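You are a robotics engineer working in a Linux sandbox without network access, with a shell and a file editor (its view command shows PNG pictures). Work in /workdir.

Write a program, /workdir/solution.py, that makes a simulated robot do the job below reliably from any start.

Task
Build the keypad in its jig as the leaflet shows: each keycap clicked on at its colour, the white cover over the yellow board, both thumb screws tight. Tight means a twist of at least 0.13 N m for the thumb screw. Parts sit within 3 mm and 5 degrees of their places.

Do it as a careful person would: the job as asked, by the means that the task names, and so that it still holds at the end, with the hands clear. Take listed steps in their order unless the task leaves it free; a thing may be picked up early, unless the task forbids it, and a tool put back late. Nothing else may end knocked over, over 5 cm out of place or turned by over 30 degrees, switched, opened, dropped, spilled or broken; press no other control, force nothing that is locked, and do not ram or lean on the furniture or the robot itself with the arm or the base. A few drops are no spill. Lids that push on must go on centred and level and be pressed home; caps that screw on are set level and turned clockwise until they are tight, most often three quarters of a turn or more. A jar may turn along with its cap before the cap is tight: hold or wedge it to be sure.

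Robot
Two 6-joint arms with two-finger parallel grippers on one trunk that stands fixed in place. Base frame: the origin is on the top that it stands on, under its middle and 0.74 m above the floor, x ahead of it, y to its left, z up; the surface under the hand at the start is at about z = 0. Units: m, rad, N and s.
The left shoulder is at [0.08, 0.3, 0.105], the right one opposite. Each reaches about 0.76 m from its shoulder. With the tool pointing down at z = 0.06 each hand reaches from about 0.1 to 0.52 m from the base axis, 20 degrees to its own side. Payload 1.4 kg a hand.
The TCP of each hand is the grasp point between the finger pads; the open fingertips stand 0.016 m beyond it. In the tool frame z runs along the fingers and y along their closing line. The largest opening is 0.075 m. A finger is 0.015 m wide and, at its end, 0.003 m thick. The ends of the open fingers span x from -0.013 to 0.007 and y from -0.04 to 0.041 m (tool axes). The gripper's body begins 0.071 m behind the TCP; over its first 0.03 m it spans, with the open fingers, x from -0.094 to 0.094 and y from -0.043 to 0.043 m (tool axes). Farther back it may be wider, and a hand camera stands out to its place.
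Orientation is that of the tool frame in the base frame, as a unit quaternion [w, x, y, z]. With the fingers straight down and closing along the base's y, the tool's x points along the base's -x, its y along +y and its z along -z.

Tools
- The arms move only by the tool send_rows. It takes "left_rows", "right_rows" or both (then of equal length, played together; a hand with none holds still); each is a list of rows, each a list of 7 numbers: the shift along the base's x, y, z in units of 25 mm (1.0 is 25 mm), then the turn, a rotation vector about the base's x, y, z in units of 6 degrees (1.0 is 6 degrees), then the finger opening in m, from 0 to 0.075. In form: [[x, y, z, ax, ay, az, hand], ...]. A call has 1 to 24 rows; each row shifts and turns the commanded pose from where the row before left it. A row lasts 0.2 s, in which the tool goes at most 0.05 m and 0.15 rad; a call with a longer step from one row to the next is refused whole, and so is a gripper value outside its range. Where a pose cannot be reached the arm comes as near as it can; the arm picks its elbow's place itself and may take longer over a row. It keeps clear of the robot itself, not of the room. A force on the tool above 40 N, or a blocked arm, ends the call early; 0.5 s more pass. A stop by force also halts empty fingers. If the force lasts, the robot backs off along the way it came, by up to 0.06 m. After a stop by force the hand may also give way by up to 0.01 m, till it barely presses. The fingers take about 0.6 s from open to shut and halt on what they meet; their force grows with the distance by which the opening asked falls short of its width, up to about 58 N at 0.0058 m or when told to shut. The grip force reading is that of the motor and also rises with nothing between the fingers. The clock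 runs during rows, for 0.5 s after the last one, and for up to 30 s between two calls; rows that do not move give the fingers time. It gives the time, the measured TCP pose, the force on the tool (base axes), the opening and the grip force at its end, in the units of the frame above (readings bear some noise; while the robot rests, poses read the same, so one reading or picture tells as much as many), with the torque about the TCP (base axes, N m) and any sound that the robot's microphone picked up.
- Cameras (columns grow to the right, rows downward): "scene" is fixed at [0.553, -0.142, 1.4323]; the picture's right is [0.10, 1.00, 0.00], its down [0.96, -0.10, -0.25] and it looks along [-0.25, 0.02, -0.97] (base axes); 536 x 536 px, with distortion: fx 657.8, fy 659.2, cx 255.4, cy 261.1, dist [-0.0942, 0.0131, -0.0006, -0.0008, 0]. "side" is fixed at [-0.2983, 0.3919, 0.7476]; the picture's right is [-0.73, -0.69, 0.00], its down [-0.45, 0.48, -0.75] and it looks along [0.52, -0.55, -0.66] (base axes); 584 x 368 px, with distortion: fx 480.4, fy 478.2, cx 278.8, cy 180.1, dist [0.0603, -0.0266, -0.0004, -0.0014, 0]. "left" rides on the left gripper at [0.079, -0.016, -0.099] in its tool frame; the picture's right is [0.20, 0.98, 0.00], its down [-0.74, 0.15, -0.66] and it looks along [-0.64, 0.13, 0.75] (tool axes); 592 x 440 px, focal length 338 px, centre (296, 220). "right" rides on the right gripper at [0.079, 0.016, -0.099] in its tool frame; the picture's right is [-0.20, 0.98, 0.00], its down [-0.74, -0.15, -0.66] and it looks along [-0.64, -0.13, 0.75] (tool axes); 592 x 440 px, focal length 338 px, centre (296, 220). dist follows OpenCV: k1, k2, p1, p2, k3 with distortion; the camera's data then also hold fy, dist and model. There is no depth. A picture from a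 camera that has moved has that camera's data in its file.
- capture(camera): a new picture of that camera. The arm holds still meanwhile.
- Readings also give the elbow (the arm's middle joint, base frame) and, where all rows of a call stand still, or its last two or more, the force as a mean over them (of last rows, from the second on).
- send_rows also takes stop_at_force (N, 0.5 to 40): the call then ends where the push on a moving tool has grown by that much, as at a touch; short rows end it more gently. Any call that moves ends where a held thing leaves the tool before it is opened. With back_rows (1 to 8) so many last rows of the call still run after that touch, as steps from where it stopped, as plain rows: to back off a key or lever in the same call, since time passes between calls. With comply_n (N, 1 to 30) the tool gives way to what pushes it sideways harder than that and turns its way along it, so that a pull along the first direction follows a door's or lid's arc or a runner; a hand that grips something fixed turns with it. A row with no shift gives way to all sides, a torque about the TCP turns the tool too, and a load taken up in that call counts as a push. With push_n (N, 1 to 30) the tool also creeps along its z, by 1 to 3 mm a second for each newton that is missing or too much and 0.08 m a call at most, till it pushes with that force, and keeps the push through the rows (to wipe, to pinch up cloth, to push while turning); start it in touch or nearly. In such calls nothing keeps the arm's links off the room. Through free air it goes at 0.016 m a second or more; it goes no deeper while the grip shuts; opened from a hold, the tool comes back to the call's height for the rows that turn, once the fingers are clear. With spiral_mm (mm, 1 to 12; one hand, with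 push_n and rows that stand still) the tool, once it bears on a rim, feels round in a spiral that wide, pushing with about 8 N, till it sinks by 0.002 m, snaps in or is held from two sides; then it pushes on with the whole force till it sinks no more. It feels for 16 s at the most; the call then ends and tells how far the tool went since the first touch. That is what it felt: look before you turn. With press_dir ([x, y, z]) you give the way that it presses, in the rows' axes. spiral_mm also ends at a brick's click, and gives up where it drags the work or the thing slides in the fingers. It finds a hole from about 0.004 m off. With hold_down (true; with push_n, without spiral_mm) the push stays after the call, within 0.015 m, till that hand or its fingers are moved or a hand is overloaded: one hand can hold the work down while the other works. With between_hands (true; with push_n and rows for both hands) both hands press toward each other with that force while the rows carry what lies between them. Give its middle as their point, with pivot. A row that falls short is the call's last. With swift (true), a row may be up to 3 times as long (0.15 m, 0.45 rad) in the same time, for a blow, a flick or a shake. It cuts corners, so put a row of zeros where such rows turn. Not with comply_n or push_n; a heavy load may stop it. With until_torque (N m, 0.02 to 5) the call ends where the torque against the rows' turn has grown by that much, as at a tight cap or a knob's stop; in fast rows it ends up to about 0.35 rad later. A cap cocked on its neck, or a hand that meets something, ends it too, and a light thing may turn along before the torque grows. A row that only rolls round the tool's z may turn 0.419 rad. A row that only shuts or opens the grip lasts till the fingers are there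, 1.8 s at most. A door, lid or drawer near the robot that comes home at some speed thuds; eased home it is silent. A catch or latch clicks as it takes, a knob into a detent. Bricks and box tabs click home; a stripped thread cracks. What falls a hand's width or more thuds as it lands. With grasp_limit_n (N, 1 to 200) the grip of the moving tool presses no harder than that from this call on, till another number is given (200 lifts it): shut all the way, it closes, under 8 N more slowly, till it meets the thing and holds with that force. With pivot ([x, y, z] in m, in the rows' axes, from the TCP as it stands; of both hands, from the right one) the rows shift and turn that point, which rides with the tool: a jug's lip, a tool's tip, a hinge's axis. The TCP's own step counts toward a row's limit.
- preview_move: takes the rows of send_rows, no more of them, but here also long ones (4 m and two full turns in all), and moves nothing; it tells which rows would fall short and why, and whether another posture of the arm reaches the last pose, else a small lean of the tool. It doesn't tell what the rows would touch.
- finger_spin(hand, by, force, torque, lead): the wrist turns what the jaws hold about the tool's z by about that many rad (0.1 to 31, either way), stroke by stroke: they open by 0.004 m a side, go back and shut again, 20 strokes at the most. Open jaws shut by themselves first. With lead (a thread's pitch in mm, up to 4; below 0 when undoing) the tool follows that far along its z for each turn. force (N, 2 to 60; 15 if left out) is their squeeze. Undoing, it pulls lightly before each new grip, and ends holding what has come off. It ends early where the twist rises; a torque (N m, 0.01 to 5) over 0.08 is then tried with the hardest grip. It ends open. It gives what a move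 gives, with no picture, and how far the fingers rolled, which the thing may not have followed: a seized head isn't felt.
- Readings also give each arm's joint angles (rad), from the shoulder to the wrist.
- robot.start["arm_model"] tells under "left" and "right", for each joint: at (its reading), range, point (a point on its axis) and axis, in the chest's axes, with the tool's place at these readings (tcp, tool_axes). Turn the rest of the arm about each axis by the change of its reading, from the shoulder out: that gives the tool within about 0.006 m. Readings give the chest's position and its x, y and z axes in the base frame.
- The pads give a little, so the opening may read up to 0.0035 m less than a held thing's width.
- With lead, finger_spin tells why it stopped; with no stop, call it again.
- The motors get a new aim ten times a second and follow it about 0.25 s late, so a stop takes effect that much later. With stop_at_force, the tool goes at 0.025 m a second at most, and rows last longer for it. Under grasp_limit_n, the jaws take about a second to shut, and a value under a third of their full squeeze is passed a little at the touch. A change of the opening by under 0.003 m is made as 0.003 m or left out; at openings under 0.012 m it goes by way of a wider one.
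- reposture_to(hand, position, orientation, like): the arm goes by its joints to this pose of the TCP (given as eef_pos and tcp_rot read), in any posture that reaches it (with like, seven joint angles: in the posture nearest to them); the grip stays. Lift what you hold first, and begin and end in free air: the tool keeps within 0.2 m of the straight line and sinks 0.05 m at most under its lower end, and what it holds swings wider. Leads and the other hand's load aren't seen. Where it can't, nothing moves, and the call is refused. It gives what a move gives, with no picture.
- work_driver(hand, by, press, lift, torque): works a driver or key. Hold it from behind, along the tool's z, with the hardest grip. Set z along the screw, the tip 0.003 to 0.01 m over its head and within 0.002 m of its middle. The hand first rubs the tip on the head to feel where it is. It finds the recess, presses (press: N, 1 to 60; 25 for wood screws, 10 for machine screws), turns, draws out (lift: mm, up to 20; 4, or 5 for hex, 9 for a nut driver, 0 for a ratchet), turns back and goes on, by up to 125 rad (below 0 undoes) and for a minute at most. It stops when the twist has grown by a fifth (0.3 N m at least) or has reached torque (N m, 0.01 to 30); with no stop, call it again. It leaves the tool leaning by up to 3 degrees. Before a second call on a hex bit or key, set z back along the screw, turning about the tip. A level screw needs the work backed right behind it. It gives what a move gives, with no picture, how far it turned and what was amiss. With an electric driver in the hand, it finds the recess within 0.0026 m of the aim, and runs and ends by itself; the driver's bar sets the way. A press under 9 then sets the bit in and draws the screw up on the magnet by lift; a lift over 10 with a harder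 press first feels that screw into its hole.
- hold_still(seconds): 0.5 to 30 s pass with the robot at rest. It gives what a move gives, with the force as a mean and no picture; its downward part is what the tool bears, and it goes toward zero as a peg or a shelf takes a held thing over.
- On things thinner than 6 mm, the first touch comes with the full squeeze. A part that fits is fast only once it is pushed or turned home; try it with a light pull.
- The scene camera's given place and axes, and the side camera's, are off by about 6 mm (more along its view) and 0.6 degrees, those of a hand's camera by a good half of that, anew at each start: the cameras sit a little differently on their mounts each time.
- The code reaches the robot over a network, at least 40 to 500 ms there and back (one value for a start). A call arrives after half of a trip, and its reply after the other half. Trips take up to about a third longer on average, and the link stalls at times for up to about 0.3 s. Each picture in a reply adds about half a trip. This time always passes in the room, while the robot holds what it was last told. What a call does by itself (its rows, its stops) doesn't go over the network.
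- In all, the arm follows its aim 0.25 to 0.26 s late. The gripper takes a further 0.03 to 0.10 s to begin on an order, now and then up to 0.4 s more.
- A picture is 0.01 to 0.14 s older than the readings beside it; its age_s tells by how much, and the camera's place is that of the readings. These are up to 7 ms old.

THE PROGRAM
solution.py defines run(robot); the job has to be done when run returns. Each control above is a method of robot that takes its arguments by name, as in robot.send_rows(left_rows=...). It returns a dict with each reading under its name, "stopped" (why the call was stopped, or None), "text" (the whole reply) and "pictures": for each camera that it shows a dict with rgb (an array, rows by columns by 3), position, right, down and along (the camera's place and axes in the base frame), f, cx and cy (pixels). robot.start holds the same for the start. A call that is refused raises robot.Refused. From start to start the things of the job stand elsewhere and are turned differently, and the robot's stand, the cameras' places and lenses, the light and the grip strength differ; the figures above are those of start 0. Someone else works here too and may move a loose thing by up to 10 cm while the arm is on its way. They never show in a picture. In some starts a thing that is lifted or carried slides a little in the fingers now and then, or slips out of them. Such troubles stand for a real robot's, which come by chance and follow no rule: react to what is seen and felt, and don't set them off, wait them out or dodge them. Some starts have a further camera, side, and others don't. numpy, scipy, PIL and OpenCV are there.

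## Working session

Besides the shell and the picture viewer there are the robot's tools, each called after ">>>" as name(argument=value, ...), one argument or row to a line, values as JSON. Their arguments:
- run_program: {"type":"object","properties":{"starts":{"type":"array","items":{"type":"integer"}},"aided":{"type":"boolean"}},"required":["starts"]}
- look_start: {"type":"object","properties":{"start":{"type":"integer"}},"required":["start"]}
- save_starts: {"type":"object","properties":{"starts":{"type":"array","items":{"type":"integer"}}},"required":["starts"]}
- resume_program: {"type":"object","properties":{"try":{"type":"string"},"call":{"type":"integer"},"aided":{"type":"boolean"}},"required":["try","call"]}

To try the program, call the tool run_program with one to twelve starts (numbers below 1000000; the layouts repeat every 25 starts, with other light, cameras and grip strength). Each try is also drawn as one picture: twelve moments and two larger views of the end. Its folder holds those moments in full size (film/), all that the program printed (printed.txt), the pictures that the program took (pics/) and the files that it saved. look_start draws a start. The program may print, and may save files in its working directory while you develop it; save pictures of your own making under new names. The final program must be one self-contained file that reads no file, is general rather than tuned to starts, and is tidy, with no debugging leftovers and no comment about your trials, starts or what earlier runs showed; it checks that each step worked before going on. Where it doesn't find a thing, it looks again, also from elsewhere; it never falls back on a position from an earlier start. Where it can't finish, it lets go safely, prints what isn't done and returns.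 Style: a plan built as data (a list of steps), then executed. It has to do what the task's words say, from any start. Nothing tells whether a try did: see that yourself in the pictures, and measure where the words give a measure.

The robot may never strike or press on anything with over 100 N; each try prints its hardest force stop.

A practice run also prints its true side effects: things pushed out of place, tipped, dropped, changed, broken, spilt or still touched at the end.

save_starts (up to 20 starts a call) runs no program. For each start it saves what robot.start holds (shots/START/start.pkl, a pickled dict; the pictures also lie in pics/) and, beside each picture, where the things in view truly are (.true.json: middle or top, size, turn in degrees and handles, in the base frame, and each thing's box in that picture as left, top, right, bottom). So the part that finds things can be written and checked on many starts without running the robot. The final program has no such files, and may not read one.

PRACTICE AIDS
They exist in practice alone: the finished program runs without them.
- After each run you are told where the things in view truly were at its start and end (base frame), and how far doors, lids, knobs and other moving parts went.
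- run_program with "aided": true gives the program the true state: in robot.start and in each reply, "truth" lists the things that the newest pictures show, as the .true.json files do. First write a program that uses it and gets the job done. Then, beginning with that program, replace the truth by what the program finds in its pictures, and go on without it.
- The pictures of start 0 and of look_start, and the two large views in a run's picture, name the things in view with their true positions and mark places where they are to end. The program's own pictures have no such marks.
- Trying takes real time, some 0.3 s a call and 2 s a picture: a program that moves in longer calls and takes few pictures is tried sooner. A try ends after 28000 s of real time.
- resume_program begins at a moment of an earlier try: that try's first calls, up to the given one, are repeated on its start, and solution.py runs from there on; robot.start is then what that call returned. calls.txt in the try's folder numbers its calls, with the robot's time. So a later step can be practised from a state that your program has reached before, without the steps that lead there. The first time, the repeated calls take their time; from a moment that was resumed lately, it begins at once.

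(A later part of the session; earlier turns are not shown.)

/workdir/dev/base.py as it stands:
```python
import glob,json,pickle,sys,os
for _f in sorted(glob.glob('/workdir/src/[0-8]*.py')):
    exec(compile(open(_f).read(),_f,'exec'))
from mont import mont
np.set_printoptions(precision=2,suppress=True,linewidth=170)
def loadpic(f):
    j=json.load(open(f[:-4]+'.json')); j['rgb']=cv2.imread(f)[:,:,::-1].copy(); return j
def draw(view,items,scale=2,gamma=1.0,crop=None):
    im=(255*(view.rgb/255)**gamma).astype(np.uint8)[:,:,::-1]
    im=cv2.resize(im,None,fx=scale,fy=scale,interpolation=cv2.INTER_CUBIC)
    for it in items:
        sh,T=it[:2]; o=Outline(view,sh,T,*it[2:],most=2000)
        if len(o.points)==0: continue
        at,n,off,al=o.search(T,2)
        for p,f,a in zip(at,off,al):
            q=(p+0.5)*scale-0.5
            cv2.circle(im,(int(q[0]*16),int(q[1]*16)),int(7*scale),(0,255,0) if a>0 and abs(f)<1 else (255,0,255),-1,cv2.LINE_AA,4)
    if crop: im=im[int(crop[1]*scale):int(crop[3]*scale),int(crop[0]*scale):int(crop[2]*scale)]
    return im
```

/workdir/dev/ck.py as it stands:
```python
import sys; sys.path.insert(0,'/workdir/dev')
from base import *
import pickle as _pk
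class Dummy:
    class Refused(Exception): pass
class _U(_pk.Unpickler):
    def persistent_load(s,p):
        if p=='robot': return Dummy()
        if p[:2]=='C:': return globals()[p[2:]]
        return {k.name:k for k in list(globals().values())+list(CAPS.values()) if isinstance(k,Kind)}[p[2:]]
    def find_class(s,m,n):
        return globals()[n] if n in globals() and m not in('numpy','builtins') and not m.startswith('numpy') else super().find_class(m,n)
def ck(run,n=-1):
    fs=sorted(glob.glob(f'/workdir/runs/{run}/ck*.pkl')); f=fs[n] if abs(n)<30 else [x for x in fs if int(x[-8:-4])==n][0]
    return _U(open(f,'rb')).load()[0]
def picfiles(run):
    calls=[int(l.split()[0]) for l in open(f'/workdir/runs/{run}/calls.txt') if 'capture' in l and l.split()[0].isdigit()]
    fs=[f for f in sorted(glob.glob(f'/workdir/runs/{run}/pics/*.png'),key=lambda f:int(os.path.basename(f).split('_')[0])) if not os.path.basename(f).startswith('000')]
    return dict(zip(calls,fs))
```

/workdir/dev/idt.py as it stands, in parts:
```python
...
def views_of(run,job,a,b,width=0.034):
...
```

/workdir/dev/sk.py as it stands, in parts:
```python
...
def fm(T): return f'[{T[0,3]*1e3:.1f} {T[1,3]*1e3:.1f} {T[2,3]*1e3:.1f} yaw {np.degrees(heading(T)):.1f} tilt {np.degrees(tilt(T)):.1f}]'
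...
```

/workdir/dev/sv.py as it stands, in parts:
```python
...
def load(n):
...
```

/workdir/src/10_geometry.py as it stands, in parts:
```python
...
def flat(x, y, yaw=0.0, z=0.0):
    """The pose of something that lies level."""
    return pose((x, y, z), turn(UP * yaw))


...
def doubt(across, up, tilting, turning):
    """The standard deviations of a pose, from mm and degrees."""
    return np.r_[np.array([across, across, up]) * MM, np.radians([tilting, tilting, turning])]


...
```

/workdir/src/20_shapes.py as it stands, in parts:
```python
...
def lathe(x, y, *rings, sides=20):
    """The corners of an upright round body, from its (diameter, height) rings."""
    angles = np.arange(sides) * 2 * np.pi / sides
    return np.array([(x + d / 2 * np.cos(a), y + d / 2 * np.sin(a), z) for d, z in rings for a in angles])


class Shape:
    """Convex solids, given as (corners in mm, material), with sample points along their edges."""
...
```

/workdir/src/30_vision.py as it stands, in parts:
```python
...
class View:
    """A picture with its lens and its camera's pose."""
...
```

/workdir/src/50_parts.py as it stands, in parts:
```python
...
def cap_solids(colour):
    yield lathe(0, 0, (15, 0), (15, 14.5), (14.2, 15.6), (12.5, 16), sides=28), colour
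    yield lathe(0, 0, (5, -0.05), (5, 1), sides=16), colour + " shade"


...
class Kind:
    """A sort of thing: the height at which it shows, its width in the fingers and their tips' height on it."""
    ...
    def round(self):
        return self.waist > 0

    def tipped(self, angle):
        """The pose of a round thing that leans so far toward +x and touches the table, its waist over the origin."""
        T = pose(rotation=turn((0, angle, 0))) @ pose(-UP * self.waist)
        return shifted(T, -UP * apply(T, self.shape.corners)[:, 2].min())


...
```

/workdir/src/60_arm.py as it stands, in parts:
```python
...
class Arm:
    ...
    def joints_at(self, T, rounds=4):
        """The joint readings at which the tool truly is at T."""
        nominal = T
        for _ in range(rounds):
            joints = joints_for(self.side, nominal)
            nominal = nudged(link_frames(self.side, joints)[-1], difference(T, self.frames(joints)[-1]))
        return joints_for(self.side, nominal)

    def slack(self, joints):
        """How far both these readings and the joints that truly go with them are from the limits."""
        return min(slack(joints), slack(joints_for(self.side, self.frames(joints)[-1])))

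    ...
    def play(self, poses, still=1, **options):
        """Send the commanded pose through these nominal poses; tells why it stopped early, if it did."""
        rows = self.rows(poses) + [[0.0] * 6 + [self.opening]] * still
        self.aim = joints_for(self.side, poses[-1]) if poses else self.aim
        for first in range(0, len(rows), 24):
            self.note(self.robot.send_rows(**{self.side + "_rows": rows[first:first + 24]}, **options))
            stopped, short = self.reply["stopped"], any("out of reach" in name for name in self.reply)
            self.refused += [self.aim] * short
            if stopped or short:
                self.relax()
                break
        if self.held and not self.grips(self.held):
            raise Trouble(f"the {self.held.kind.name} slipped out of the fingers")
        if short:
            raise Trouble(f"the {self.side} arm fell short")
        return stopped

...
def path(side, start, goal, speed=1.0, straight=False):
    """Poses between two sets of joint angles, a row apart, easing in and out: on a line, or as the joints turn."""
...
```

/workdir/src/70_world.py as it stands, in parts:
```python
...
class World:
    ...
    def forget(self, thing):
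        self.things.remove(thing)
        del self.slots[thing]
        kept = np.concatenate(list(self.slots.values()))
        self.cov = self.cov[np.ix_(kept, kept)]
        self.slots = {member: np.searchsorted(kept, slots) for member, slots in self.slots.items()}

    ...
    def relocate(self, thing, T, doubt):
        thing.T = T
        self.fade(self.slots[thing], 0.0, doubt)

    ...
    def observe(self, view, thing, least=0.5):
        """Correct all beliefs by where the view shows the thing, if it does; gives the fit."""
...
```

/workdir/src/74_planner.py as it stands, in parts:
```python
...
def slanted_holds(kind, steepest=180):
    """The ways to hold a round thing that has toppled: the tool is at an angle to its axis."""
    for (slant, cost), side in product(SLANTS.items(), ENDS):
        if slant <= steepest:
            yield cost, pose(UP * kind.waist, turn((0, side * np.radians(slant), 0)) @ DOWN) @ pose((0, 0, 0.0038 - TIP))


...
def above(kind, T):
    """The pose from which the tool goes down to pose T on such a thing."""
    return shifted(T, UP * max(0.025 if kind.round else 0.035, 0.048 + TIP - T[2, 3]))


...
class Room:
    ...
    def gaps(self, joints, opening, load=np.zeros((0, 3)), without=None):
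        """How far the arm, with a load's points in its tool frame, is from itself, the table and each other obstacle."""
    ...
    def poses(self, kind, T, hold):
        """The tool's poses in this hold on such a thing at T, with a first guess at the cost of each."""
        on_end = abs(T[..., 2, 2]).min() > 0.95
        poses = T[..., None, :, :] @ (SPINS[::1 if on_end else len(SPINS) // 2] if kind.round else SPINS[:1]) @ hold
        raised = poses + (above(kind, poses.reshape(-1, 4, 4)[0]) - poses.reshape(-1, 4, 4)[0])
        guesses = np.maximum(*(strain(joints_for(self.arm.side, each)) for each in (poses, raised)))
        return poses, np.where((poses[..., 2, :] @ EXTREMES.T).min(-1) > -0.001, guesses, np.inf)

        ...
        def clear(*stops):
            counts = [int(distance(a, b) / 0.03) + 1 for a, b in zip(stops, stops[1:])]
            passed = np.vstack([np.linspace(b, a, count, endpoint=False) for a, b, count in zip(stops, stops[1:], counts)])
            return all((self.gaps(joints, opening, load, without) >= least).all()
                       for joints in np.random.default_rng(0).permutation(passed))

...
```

```bash
cd /workdir; for s in 124 101; do grep STOCK runs/037_start$s/log.txt | sed -n '2,3p' | cut -c1-190; done; for s in 123 100 113; do echo == $s; grep "DROPPED\|LOST\|STOCK\|TROUBLE\| pick \| put \|gland" runs/037_start$s/log.txt | sed -n '4,34p' | awk '!/no way/ || !s[$NF $(NF-3)]++' | cut -c1-170; done
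```

```text
  46 STOCK missing [] | case [267.1 168.4 0.0 yaw -90.5 tilt 0.0]
  56 STOCK missing []
  46 STOCK missing [] | case [221.9 80.9 0.1 yaw -89.0 tilt 0.0]
  56 STOCK missing []
== 123
  23  pick case [184.7 173.0 -0.0 yaw 97.7 tilt 0.0] left cost 0.0 lean -0
  31  put case [328.1 173.3 8.0 yaw -89.4 tilt 0.0] 0.008 cost 1.6 tool x [0.01, -1.0, 0.01]
  36 DROPPED case jig [ 13.4 -24.5 125.4]
  36 TROUBLE slipped on purpose
  46 LOST case [([0.278, 0.152, 0.023], -127.0, 5)]
  46    gland 0.08
  46    gland 0.08
  46 STOCK missing [] | case [280.5 165.3 0.1 yaw 53.7 tilt 0.0]
  46  pick case [280.5 165.3 0.1 yaw 53.7 tilt 0.0] left cost 9.6 lean 36
  50 TROUBLE the case is not where it was
  60 LOST case [([0.278, 0.152, 0.023], -127.0, 5)]
  60    gland 0.01
  60    gland 0.08
  60 STOCK missing [] | case [271.4 146.3 -0.1 yaw 54.1 tilt 0.0]
  60  pick case [271.4 146.3 -0.1 yaw 54.1 tilt 0.0] left cost 2.1 lean -0
  71  put case [327.8 173.7 8.2 yaw -89.4 tilt 0.0] 0.008 cost 1.8 tool x [0.01, -1.0, -0.02]
 140 TROUBLE the case does not go home
 141  put case [130.0 570.0 0.0 yaw -105.0 tilt 0.0] 0.0 cost 0.4 tool x [-0.26, -0.96, -0.07]
 150  pick case [131.6 570.8 0.0 yaw -105.1 tilt 0.0] left cost 0.0 lean 0
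 161  put case [328.6 175.2 8.2 yaw -89.6 tilt 0.0] 0.008 cost 1.5 tool x [0.01, -1.0, 0.0]
 229 TROUBLE the case does not go home
 230  put case [328.6 175.3 8.2 yaw -89.6 tilt 0.0] 0.008 cost 1.8 tool x [-0.01, -0.96, 0.27]
 289  pick board [219.4 499.3 13.0 yaw -99.4 tilt 0.0] left cost 1.2 lean 10
 298  put board [327.7 174.8 26.2 yaw -89.7 tilt 0.0] 0.0055 cost 1.7 tool x [0.01, -0.98, 0.18]
 303 DROPPED board jig [-135.5   13.    63.3]
 303 TROUBLE slipped on purpose
 314 LOST board [([0.307, 0.363, 0.011], -131.0, 14)]
 314 STOCK missing [] | board [298.8 368.5 4.1 yaw -131.1 tilt 13.7]
 314 TROUBLE there is no way to bring the board to its place
 324 STOCK missing []
== 100
  23  pick case [153.6 -8.7 -0.0 yaw 98.1 tilt 0.0] right cost 0.4 lean 10
  33  put case [335.7 -130.6 8.0 yaw -90.2 tilt 0.0] 0.008 cost 1.9 tool x [0.01, 0.99, 0.17]
  37 DROPPED case jig [-58.8 -68.9  43.8]
  37 TROUBLE slipped on purpose
  47 LOST case [([0.257, -0.07, 0.022], -24.0, 3)]
  47    gland 0.08
  47    gland 0.08
  47 STOCK missing [] | case [256.0 -66.1 0.1 yaw 155.5 tilt 0.0]
  47  pick case [256.0 -66.1 0.1 yaw 155.5 tilt 0.0] right cost 0.4 lean -0
  58  put case [335.8 -130.6 7.8 yaw -90.2 tilt 0.0] 0.008 cost 1.7 tool x [-0.01, -1.0, 0.01]
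 126 TROUBLE the case does not go home
 127 TROUBLE there is no way to bring the case to its place
 128  put case [335.8 -131.1 7.7 yaw -90.2 tilt 0.0] 0.008 cost 4.0 tool x [-0.02, -1.0, -0.07]
 196 TROUBLE the case does not go home
== 113
  23  pick case [207.7 221.7 -0.0 yaw -78.1 tilt 0.0] left cost 0.0 lean -0
  31  put case [325.1 170.8 8.0 yaw -89.8 tilt 0.0] 0.008 cost 1.8 tool x [-0.01, 1.0, 0.01]
  35 DROPPED case jig [-23.3 -59.2  51.1]
  35 TROUBLE slipped on purpose
  45 LOST case [([0.236, 0.209, 0.016], -80.0, 0)]
  45    gland 0.168
  45    gland 0.033
  45 STOCK missing [] | case [223.9 215.3 -0.0 yaw -79.9 tilt 0.0]
  45  pick case [223.9 215.3 -0.0 yaw -79.9 tilt 0.0] left cost 0.0 lean -0
  53  put case [325.0 170.8 8.1 yaw -89.9 tilt 0.0] 0.008 cost 1.9 tool x [-0.0, 1.0, 0.0]
  64  pick board [172.0 498.2 13.0 yaw -67.2 tilt 0.0] left cost 0.8 lean -0
  75  put board [324.4 171.6 26.1 yaw -90.0 tilt 0.0] 0.0055 cost 2.3 tool x [0.0, -1.0, 0.01]
  79 DROPPED board table [-283.4  -76.2   54.1]
  79 TROUBLE slipped on purpose
  90 LOST board [([0.232, 0.479, 0.015], -74.0, 25)]
  90 STOCK missing [] | board [219.5 480.6 9.6 yaw -73.5 tilt 24.9]
  90 TROUBLE there is no way to bring the board to its place
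 100 STOCK missing []
 110 STOCK missing []
 120 STOCK missing []
 130 STOCK missing []
 140 STOCK missing []
 150 STOCK missing []
 160 STOCK missing []
```

```bash
cd /workdir; for s in 143 103 107; do echo == $s; grep "DROPPED\|LOST\|STOCK\|TROUBLE\| pick \| put \|IDENT" runs/037_start$s/log.txt | sed -n '2,70p' | awk '!/no way/ || !s[$NF $(NF-3)]++' | cut -c1-150 | grep -A7 DROPPED | head -50; done
```

```text
== 143
  82 DROPPED case jig [-20.4 -51.   47.6]
  82 TROUBLE slipped on purpose
  92 LOST case [([0.245, -0.102, 0.021], -75.0, 5)]
  92 STOCK missing [] | case [249.2 -99.0 0.1 yaw -74.6 tilt 0.0]
  92  pick case [249.2 -99.0 0.1 yaw -74.6 tilt 0.0] right cost 0.5 lean 0
 102  put case [341.3 -128.8 7.8 yaw -89.6 tilt 0.0] 0.008 cost 2.0 tool x [0.01, -1.0, -0.02]
 113  pick board [225.5 174.6 13.0 yaw -51.3 tilt 0.0] right cost 1.9 lean 10
 121  put board [340.9 -130.2 25.8 yaw -89.6 tilt 0.0] 0.0055 cost 2.0 tool x [-0.01, 0.99, 0.17]
 125 DROPPED board jig [-188.4  -23.1   69. ]
 125 TROUBLE slipped on purpose
 137 LOST board [([0.293, 0.093, 0.021], -61.0, 2)]
 137 STOCK missing [] | board [295.7 94.3 13.0 yaw -60.3 tilt 0.0] | board rest [295.7 94.3 0.0 yaw -60.3 tilt 0.0]
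 137  pick board [295.7 94.3 13.0 yaw -60.3 tilt 0.0] right cost 1.2 lean -10
 147  put board [340.9 -130.2 25.8 yaw -89.6 tilt 0.0] 0.0055 cost 2.1 tool x [0.01, -0.98, -0.18]
 158  pick red keycap [365.5 -326.2 0.0 yaw -0.0 tilt 0.0] right cost 0.0 lean -0
 166  put red keycap [327.6 -55.6 31.4 yaw -89.6 tilt 0.0] 0.0048 cost 0.7 tool x [-0.7, -0.71, 0.0]
--
 229 DROPPED green keycap jig [17.6 30.1 56.5]
 229 TROUBLE slipped on purpose
 239 LOST green keycap [([0.377, -0.199, 0.016], -85.0, 0)]
 239 STOCK missing ['green keycap']
 283 LOST green keycap [([0.377, -0.199, 0.016], -85.0, 0)]
 283 STOCK missing [] | green keycap [252.5 781.1 -0.0 yaw -0.0 tilt 0.0]
 283 TROUBLE there is no way to bring the green keycap to its place
 283 STOCK missing []
== 103
  35 DROPPED case jig [ -2.3 -49.3  48.8]
  35 TROUBLE slipped on purpose
  45 LOST case [([0.248, 0.171, 0.016], -91.0, 0)]
  45 STOCK missing [] | case [258.4 183.5 -0.0 yaw -91.2 tilt 0.0]
  45  pick case [258.4 183.5 -0.0 yaw -91.2 tilt 0.0] left cost 2.0 lean -0
  53  put case [346.7 175.4 8.0 yaw -90.3 tilt 0.0] 0.008 cost 1.4 tool x [0.01, 1.0, -0.0]
  64  pick board [249.8 456.0 13.0 yaw -119.0 tilt 0.0] left cost 0.8 lean -0
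  72  put board [346.3 177.7 26.0 yaw -90.5 tilt 0.0] 0.0055 cost 2.7 tool x [-0.01, -1.0, 0.0]
--
 100 DROPPED red keycap jig [48.4 35.9 55.7]
 100 TROUBLE slipped on purpose
 110 LOST red keycap [([0.403, 0.229, 0.008], -107.0, 180)]
 110 STOCK missing [] | red keycap [415.7 237.0 0.0 yaw -0.0 tilt 0.0]
 120    IDENTIFY red keycap 0.86 mid [415.6 236.8   8. ] axis [0.0, 0.0, 1.0] TRUE [403.0 229.0 0.0 yaw -107.0 tilt 0.0] 180
 120  pick red keycap [415.6 236.8 0.0 yaw 0.2 tilt 0.0] left cost 0.3 lean -10
 128  put red keycap [333.5 251.7 31.6 yaw -90.2 tilt 0.0] 0.0048 cost 0.3 tool x [-0.95, 0.26, -0.17]
 183 TROUBLE the red keycap does not go home
== 107
  35 DROPPED case jig [-41.2 -47.9  43. ]
  35 TROUBLE slipped on purpose
  45 LOST case [([0.243, -0.068, 0.016], -95.0, 0)]
  45 STOCK missing [] | case [247.2 -66.1 0.0 yaw -95.2 tilt 0.0]
  45  pick case [247.2 -66.1 0.0 yaw -95.2 tilt 0.0] right cost 0.7 lean -0
  53  put case [338.4 -135.9 8.0 yaw -90.8 tilt 0.0] 0.008 cost 1.6 tool x [-0.01, -1.0, 0.0]
  66  pick board [270.4 174.9 13.0 yaw -89.9 tilt 0.0] right cost 2.2 lean -20
  76  put board [338.6 -136.6 26.1 yaw -90.6 tilt 0.0] 0.0055 cost 2.2 tool x [-0.01, -0.94, -0.33]
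  80 DROPPED board table [-264.1  -30.9   63.2]
  80 TROUBLE slipped on purpose
  93 LOST board [([0.268, 0.172, 0.019], -89.0, 0)]
  93 STOCK missing [] | board [273.9 167.2 13.0 yaw -90.2 tilt 0.0]
  93  pick board [273.9 167.2 13.0 yaw -90.2 tilt 0.0] right cost 1.9 lean -10
 104  put board [338.6 -136.6 26.1 yaw -90.6 tilt 0.0] 0.0055 cost 2.2 tool x [-0.01, -0.99, -0.16]
 115  pick red keycap [415.8 -252.6 0.0 yaw -0.0 tilt 0.0] right cost 0.5 lean 10
 125  put red keycap [325.9 -61.4 31.7 yaw -90.3 tilt 0.0] 0.0048 cost 0.6 tool x [-0.01, -0.98, 0.17]
 129 DROPPED red keycap jig [-0.6 39.2 50.1]
 129 TROUBLE slipped on purpose
 139 LOST red keycap [([0.403, -0.169, 0.008], 28.0, 0)]
 139 STOCK missing [] | red keycap [407.1 -176.0 -0.0 yaw -0.0 tilt 0.0]
 149    IDENTIFY red keycap 1.00 mid [ 407.  -175.7    8. ] axis [0.0, 0.0, 1.0] TRUE [403.0 -169.0 0.0 yaw 28.0 tilt 0.0] 0
 149  pick red keycap [407.0 -175.7 0.0 yaw 0.0 tilt 0.0] right cost 0.3 lean -10
 157  put red keycap [326.0 -61.6 31.7 yaw -90.4 tilt 0.0] 0.0048 cost 0.6 tool x [-0.26, -0.95, -0.17]
 166  pick red keycap [52.0 -480.4 -0.0 yaw -0.0 tilt 0.0] right cost 0.0 lean -0
--
 216 DROPPED green keycap jig [137.2  23.8  57.5]
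 216 TROUBLE slipped on purpose
 225 LOST green keycap [([0.349, -0.309, 0.008], 96.0, 0)]
 225 STOCK missing [] | green keycap [350.5 -315.3 -0.0 yaw 0.0 tilt 0.0]
 235    IDENTIFY green keycap 1.00 mid [ 350.5 -316.1    8. ] axis [0.0, 0.0, 1.0] TRUE [349.0 -309.0 0.0 yaw 96.0 tilt 0.0] 0
 235  pick green keycap [350.5 -316.1 0.0 yaw -0.1 tilt 0.0] right cost 0.0 lean 0
 243  put green keycap [350.8 -94.0 31.9 yaw -90.5 tilt 0.0] 0.0048 cost 1.2 tool x [-1.0, 0.01, 0.0]
 252  pick blue keycap [174.1 -434.5 0.0 yaw -0.0 tilt 0.0] right cost 0.0 lean -0
--
 318 DROPPED orange keycap jig [114.7  40.8 128.6]
 318 TROUBLE slipped on purpose
 327 LOST orange keycap [([0.458, -0.362, 0.008], -6.0, 90)]
 327 STOCK missing [] | orange keycap [462.5 -372.8 0.0 yaw -0.0 tilt 0.0]
 336    IDENTIFY orange keycap 0.97 mid [ 459.8 -371.1    7.5] axis [0.11, 0.99, 0.0] TRUE [458.0 -362.0 0.0 yaw -6.0 tilt 0.0] 90
 336 TROUBLE there is no way to bring the orange keycap to its place
 350 STOCK missing []
 365 STOCK missing []
```

```bash
cd /workdir; for r in runs/02[5-9]* runs/03[0-57]*; do [ -f $r/log.txt ] || continue; x=$(grep -h "TROUBLE.*slipped out\|TROUBLE.*left the tool\|TROUBLE.*not where" $r/log.txt | sed 's/TROUBLE the//; s/ out of the fingers//; s/is not where it was/MOVED/' | tr -s ' \n' ' '); [ -n "$x" ] && echo "$(basename $r): $x"; done; ls -d runs/02[5-9]* runs/03[0-57]* | wc -l; df -h /workdir | tail -1
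```

```text
025_start13:  29 case slipped 323 cover MOVED 381 thumb screw MOVED 411 thumb screw MOVED 
025_start2:  277 cover slipped 
025_start3:  187 blue keycap MOVED 338 cover MOVED 385 cover MOVED 430 cover MOVED 
028_start101:  68 case MOVED 187 case MOVED 
028_start105:  32 case slipped 135 red keycap slipped 
028_start117:  189 orange keycap MOVED 340 thumb screw MOVED 382 thumb screw MOVED 424 thumb screw MOVED 466 thumb screw MOVED 508 thumb screw MOVED 550 thumb screw MOVED 592 thumb screw MOVED 
028_start121:  181 blue keycap MOVED 
033_start8:  646 thumb screw MOVED 
034_start101:  352 orange keycap slipped 
034_start113:  283 cover MOVED 
034_start117:  26 case MOVED 68 case MOVED 
034_start128:  89 red keycap slipped 
034_start143:  67 case MOVED 114 case MOVED 161 case MOVED 208 case MOVED 
035_start101:  226 case slipped 547 blue keycap slipped 
035_start150:  68 red keycap MOVED 
035_start164:  168 blue keycap slipped 
037_start120:  48 case slipped 109 case slipped 
037_start123:  50 case MOVED 
52
/dev/vda        252G  5.7G   76G   7% /
```

```bash
cd /workdir/dev; cat idt.py; cat sk.py; cat > /tmp/a.py <<'E'
import sys; sys.path.insert(0,'/workdir/dev')
from ck import *
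pf=picfiles('037_start103'); ns=[n for n in pf if 110<n<=123]; print(ns)
ims=[]
for n in ns:
    im=cv2.imread(pf[n]); hsv=im.astype(int); m=(hsv[...,2]-hsv[...,1]>70)&(hsv[...,2]>1.9*hsv[...,1]); m[:80]=0; m[300:]=0; m[:,:200]=0; m[:,420:]=0
    y,x=np.argwhere(m).mean(0).astype(int) if m.any() else (200,300)
    ims.append(cv2.resize(im[y-30:y+30,x-30:x+30],None,fx=4,fy=4,interpolation=cv2.INTER_CUBIC))
cv2.imwrite('/tmp/v.png',np.hstack(ims))
E
python3 /tmp/a.py
```

```text
exec(open('/workdir/dev/ck.py').read())
import re,time
def views_of(run,job,a,b,width=0.034):
    out=[]
    for c,f in picfiles(run).items():
        if a<c<=b and 'scene' not in f:
            side='left' if 'left' in f else 'right'; arm=job.arms[side=='right']; p=loadpic(f)
            m0=inverse(link_frames(side,REC0(run,side))[-1])
            arm.joints=[r['q'] for r in RECS(run) if r['side']==side and r['call']<=c][-1]; arm.width=width
            out.append(arm.view_of(p))
    return out
@lru_cache(None)
def RECS(run): return pickle.load(open(f'/workdir/runs/{run}/rec.pkl','rb'))
def REC0(run,side): return [r['q0'] for r in RECS(run) if r['side']==side][0]
KINDS={k.name:k for k in [SCREW,*CAPS.values()]}
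if __name__=='__main__':
  ims=[]
  for run in sys.argv[1:]:
    L=open(f'/workdir/runs/{run}/log.txt').read().split('\n')
    for i,l in enumerate(L):
        m=re.match(r' *(\d+) TOPPLED (\w+ \w+) (\d+) \[(.*?)\] \[(.*?)\]',l)
        if not m: continue
        ends=[int(x.split()[0]) for x in L[i:] if 'IDENTIFY' in x]
        if not ends: continue
        end=ends[0]; job=ck(run); w=job.world
        mid=np.array(m[4].split(),float)*MM; axis=np.array(eval(m[5]))
        for t in list(w.things):
            if norm(t.middle[:2]-mid[:2])<0.03 and t.kind.round: w.forget(t)
        t=w.add(KINDS[m[2]],flat(*mid[:2]),doubt(4,.2,.05,.01))
        vs=views_of(run,job,int(m[1]),end); t0=time.time()
        proof=identify(w,vs,t)
        print(run,m[2],len(vs),f'proof {proof:.2f} dot {t.T[:3,2]@axis:.2f} moved',(t.middle-mid)*1e3,f'{time.time()-t0:.1f}s')
        if t.kind is SCREW:
            for v in vs:
                f=w.observe(v,t,np.inf); c=v.pixels(apply(f.T,UP*0.013)); ims.append(draw(v,[(t.kind.shape,f.T)],3,crop=(max(c[0]-40,0),max(c[1]-40,0),c[0]+40,c[1]+40)))
  mont([cv2.resize(i,(240,240)) for i in ims],'/tmp/v.png',6,1.0)
exec(open('/workdir/dev/idt.py').read().split("KINDS=")[0])
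def fm(T): return f'[{T[0,3]*1e3:.1f} {T[1,3]*1e3:.1f} {T[2,3]*1e3:.1f} yaw {np.degrees(heading(T)):.1f} tilt {np.degrees(tilt(T)):.1f}]'
_ev=evidence
def evidence(world,views,thing):
    r=_ev(world,views,thing)
    sc=[round(world.observe(v,thing,np.inf).score,2) for v in best_views(world,views,thing)[:4]]
    print('   evidence',thing.kind.name,fm(thing.T),round(r,2),sc); return r
_pl=Overhead.places
def places(self,kind):
    r=list(_pl(self,kind)); print(kind.name,[(round(s,2),fm(T)) for s,T in r[:3]]); return r
Overhead.places=places
[114, 117, 120, 123]
```

View /tmp/v.png

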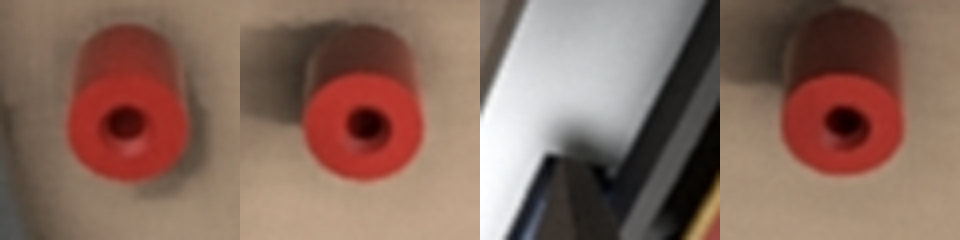

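```bash
cd /workdir/dev; cat > /tmp/a.py <<'E'
exec(open('/workdir/dev/idt.py').read().split("KINDS=")[0])
run='037_start103'; job=ck(run); w=job.world
vs=views_of(run,job,110,120)
for d in (5,4.4,4,6.2):
  K=Kind('red keycap',Shape([next(cap_solids('red')),(lathe(0,0,(d,-0.05),(d,1),sides=16),'red shade')],1.0),0.008,0.015,(0.007,),0.008)
  for t in w.of(CAPS['red']): w.forget(t)
  t=w.add(K,flat(0.4156,0.2368),doubt(4,.2,.05,.01))
  for T in (flat(0.4156,0.2368),flat(0.4156,0.2368)@K.tipped(np.pi)):
    w.relocate(t,T,doubt(1.5,.2,.05,.01)); print(d,[(round(f.score,2),f.sought) for f in (w.observe(v,t,np.inf) for v in vs)])
  w.forget(t)
E
python3 /tmp/a.py
```

```text
5 [(0.85, 86), (0.77, 86), (0.99, 86)]
5 [(0.79, 127), (0.74, 126), (0.91, 126)]
4.4 [(0.85, 86), (0.77, 86), (0.99, 86)]
4.4 [(0.79, 127), (0.74, 126), (0.89, 126)]
4 [(0.85, 86), (0.77, 86), (0.99, 86)]
4 [(0.81, 129), (0.76, 126), (0.92, 126)]
6.2 [(0.85, 86), (0.77, 86), (0.99, 86)]
6.2 [(0.81, 129), (0.78, 126), (0.94, 126)]
```

```bash
cd /workdir/dev; cat > /tmp/a.py <<'E'
exec(open('/workdir/dev/sk.py').read())
def load_seek(run,n):
    job,vs,least,truths=_U(open(f'/workdir/runs/{run}/seek{n:04d}.pkl','rb')).load(); pf=picfiles(run); views=[]
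    for eye,joints,c,free in vs:
        v=View(loadpic(pf[c])); v.eye,v.joints,v.n=eye,joints,c; v.free=np.unpackbits(free)[:v.free.size].reshape(v.free.shape); views.append(v)
    return job,views,least,truths
job,views,least,truths=load_seek('037_start107',327); w=job.world
K=CAPS['orange']; t=w.add(K,flat(0.4598,-0.3711,np.arctan2(.99,.11))@K.tipped(np.pi/2),doubt(1,1,1,1))
print(fm(w.of(LEAFLET)[0].T), [(x.kind.name,fm(x.T)) for x in w.things if norm(x.T[:2,3]-t.T[:2,3])<0.12])
room=job.room(job.arms[1]); room.arm.refused.clear()
for c,h in slanted_holds(K):
    P,g=room.poses(K,t.T,h)
    for T,gg in zip(P,g):
        if gg<np.inf:
            j=room.arm.joints_at(T); G=room.gaps(j,0.024,without=t); print(round(np.degrees(np.arccos(-h[2,2]))),round(gg,1),'slack',round(slack(j),3),round(slack(room.arm.joints_at(above(K,T))),3),'gap',G.argmin(),round(G.min()*1e3,1))
E
python3 /tmp/a.py; sed -n '/^def load_seek/,/return job/p' /tmp/a.py >> sk.py
```

```text
[588.0 -132.0 0.0 yaw -102.0 tilt 0.0] [('screw block', '[385.2 -440.7 -0.0 yaw -96.9 tilt 0.0]'), ('thumb screw', '[386.5 -418.5 4.0 yaw -96.9 tilt 0.0]'), ('thumb screw', '[380.8 -461.8 4.0 yaw -96.9 tilt 0.0]'), ('orange keycap', '[458.9 -379.1 7.5 yaw 83.7 tilt 90.0]')]
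50 0.2 slack 0.278 0.278 gap 8 -53.9
57 0.1 slack 0.492 0.34 gap 8 -68.1
57 0.1 slack 0.355 0.322 gap 8 -47.5
90 0.1 slack 0.544 0.384 gap 8 -51.9
90 0.1 slack 0.526 0.365 gap 8 -21.2
```

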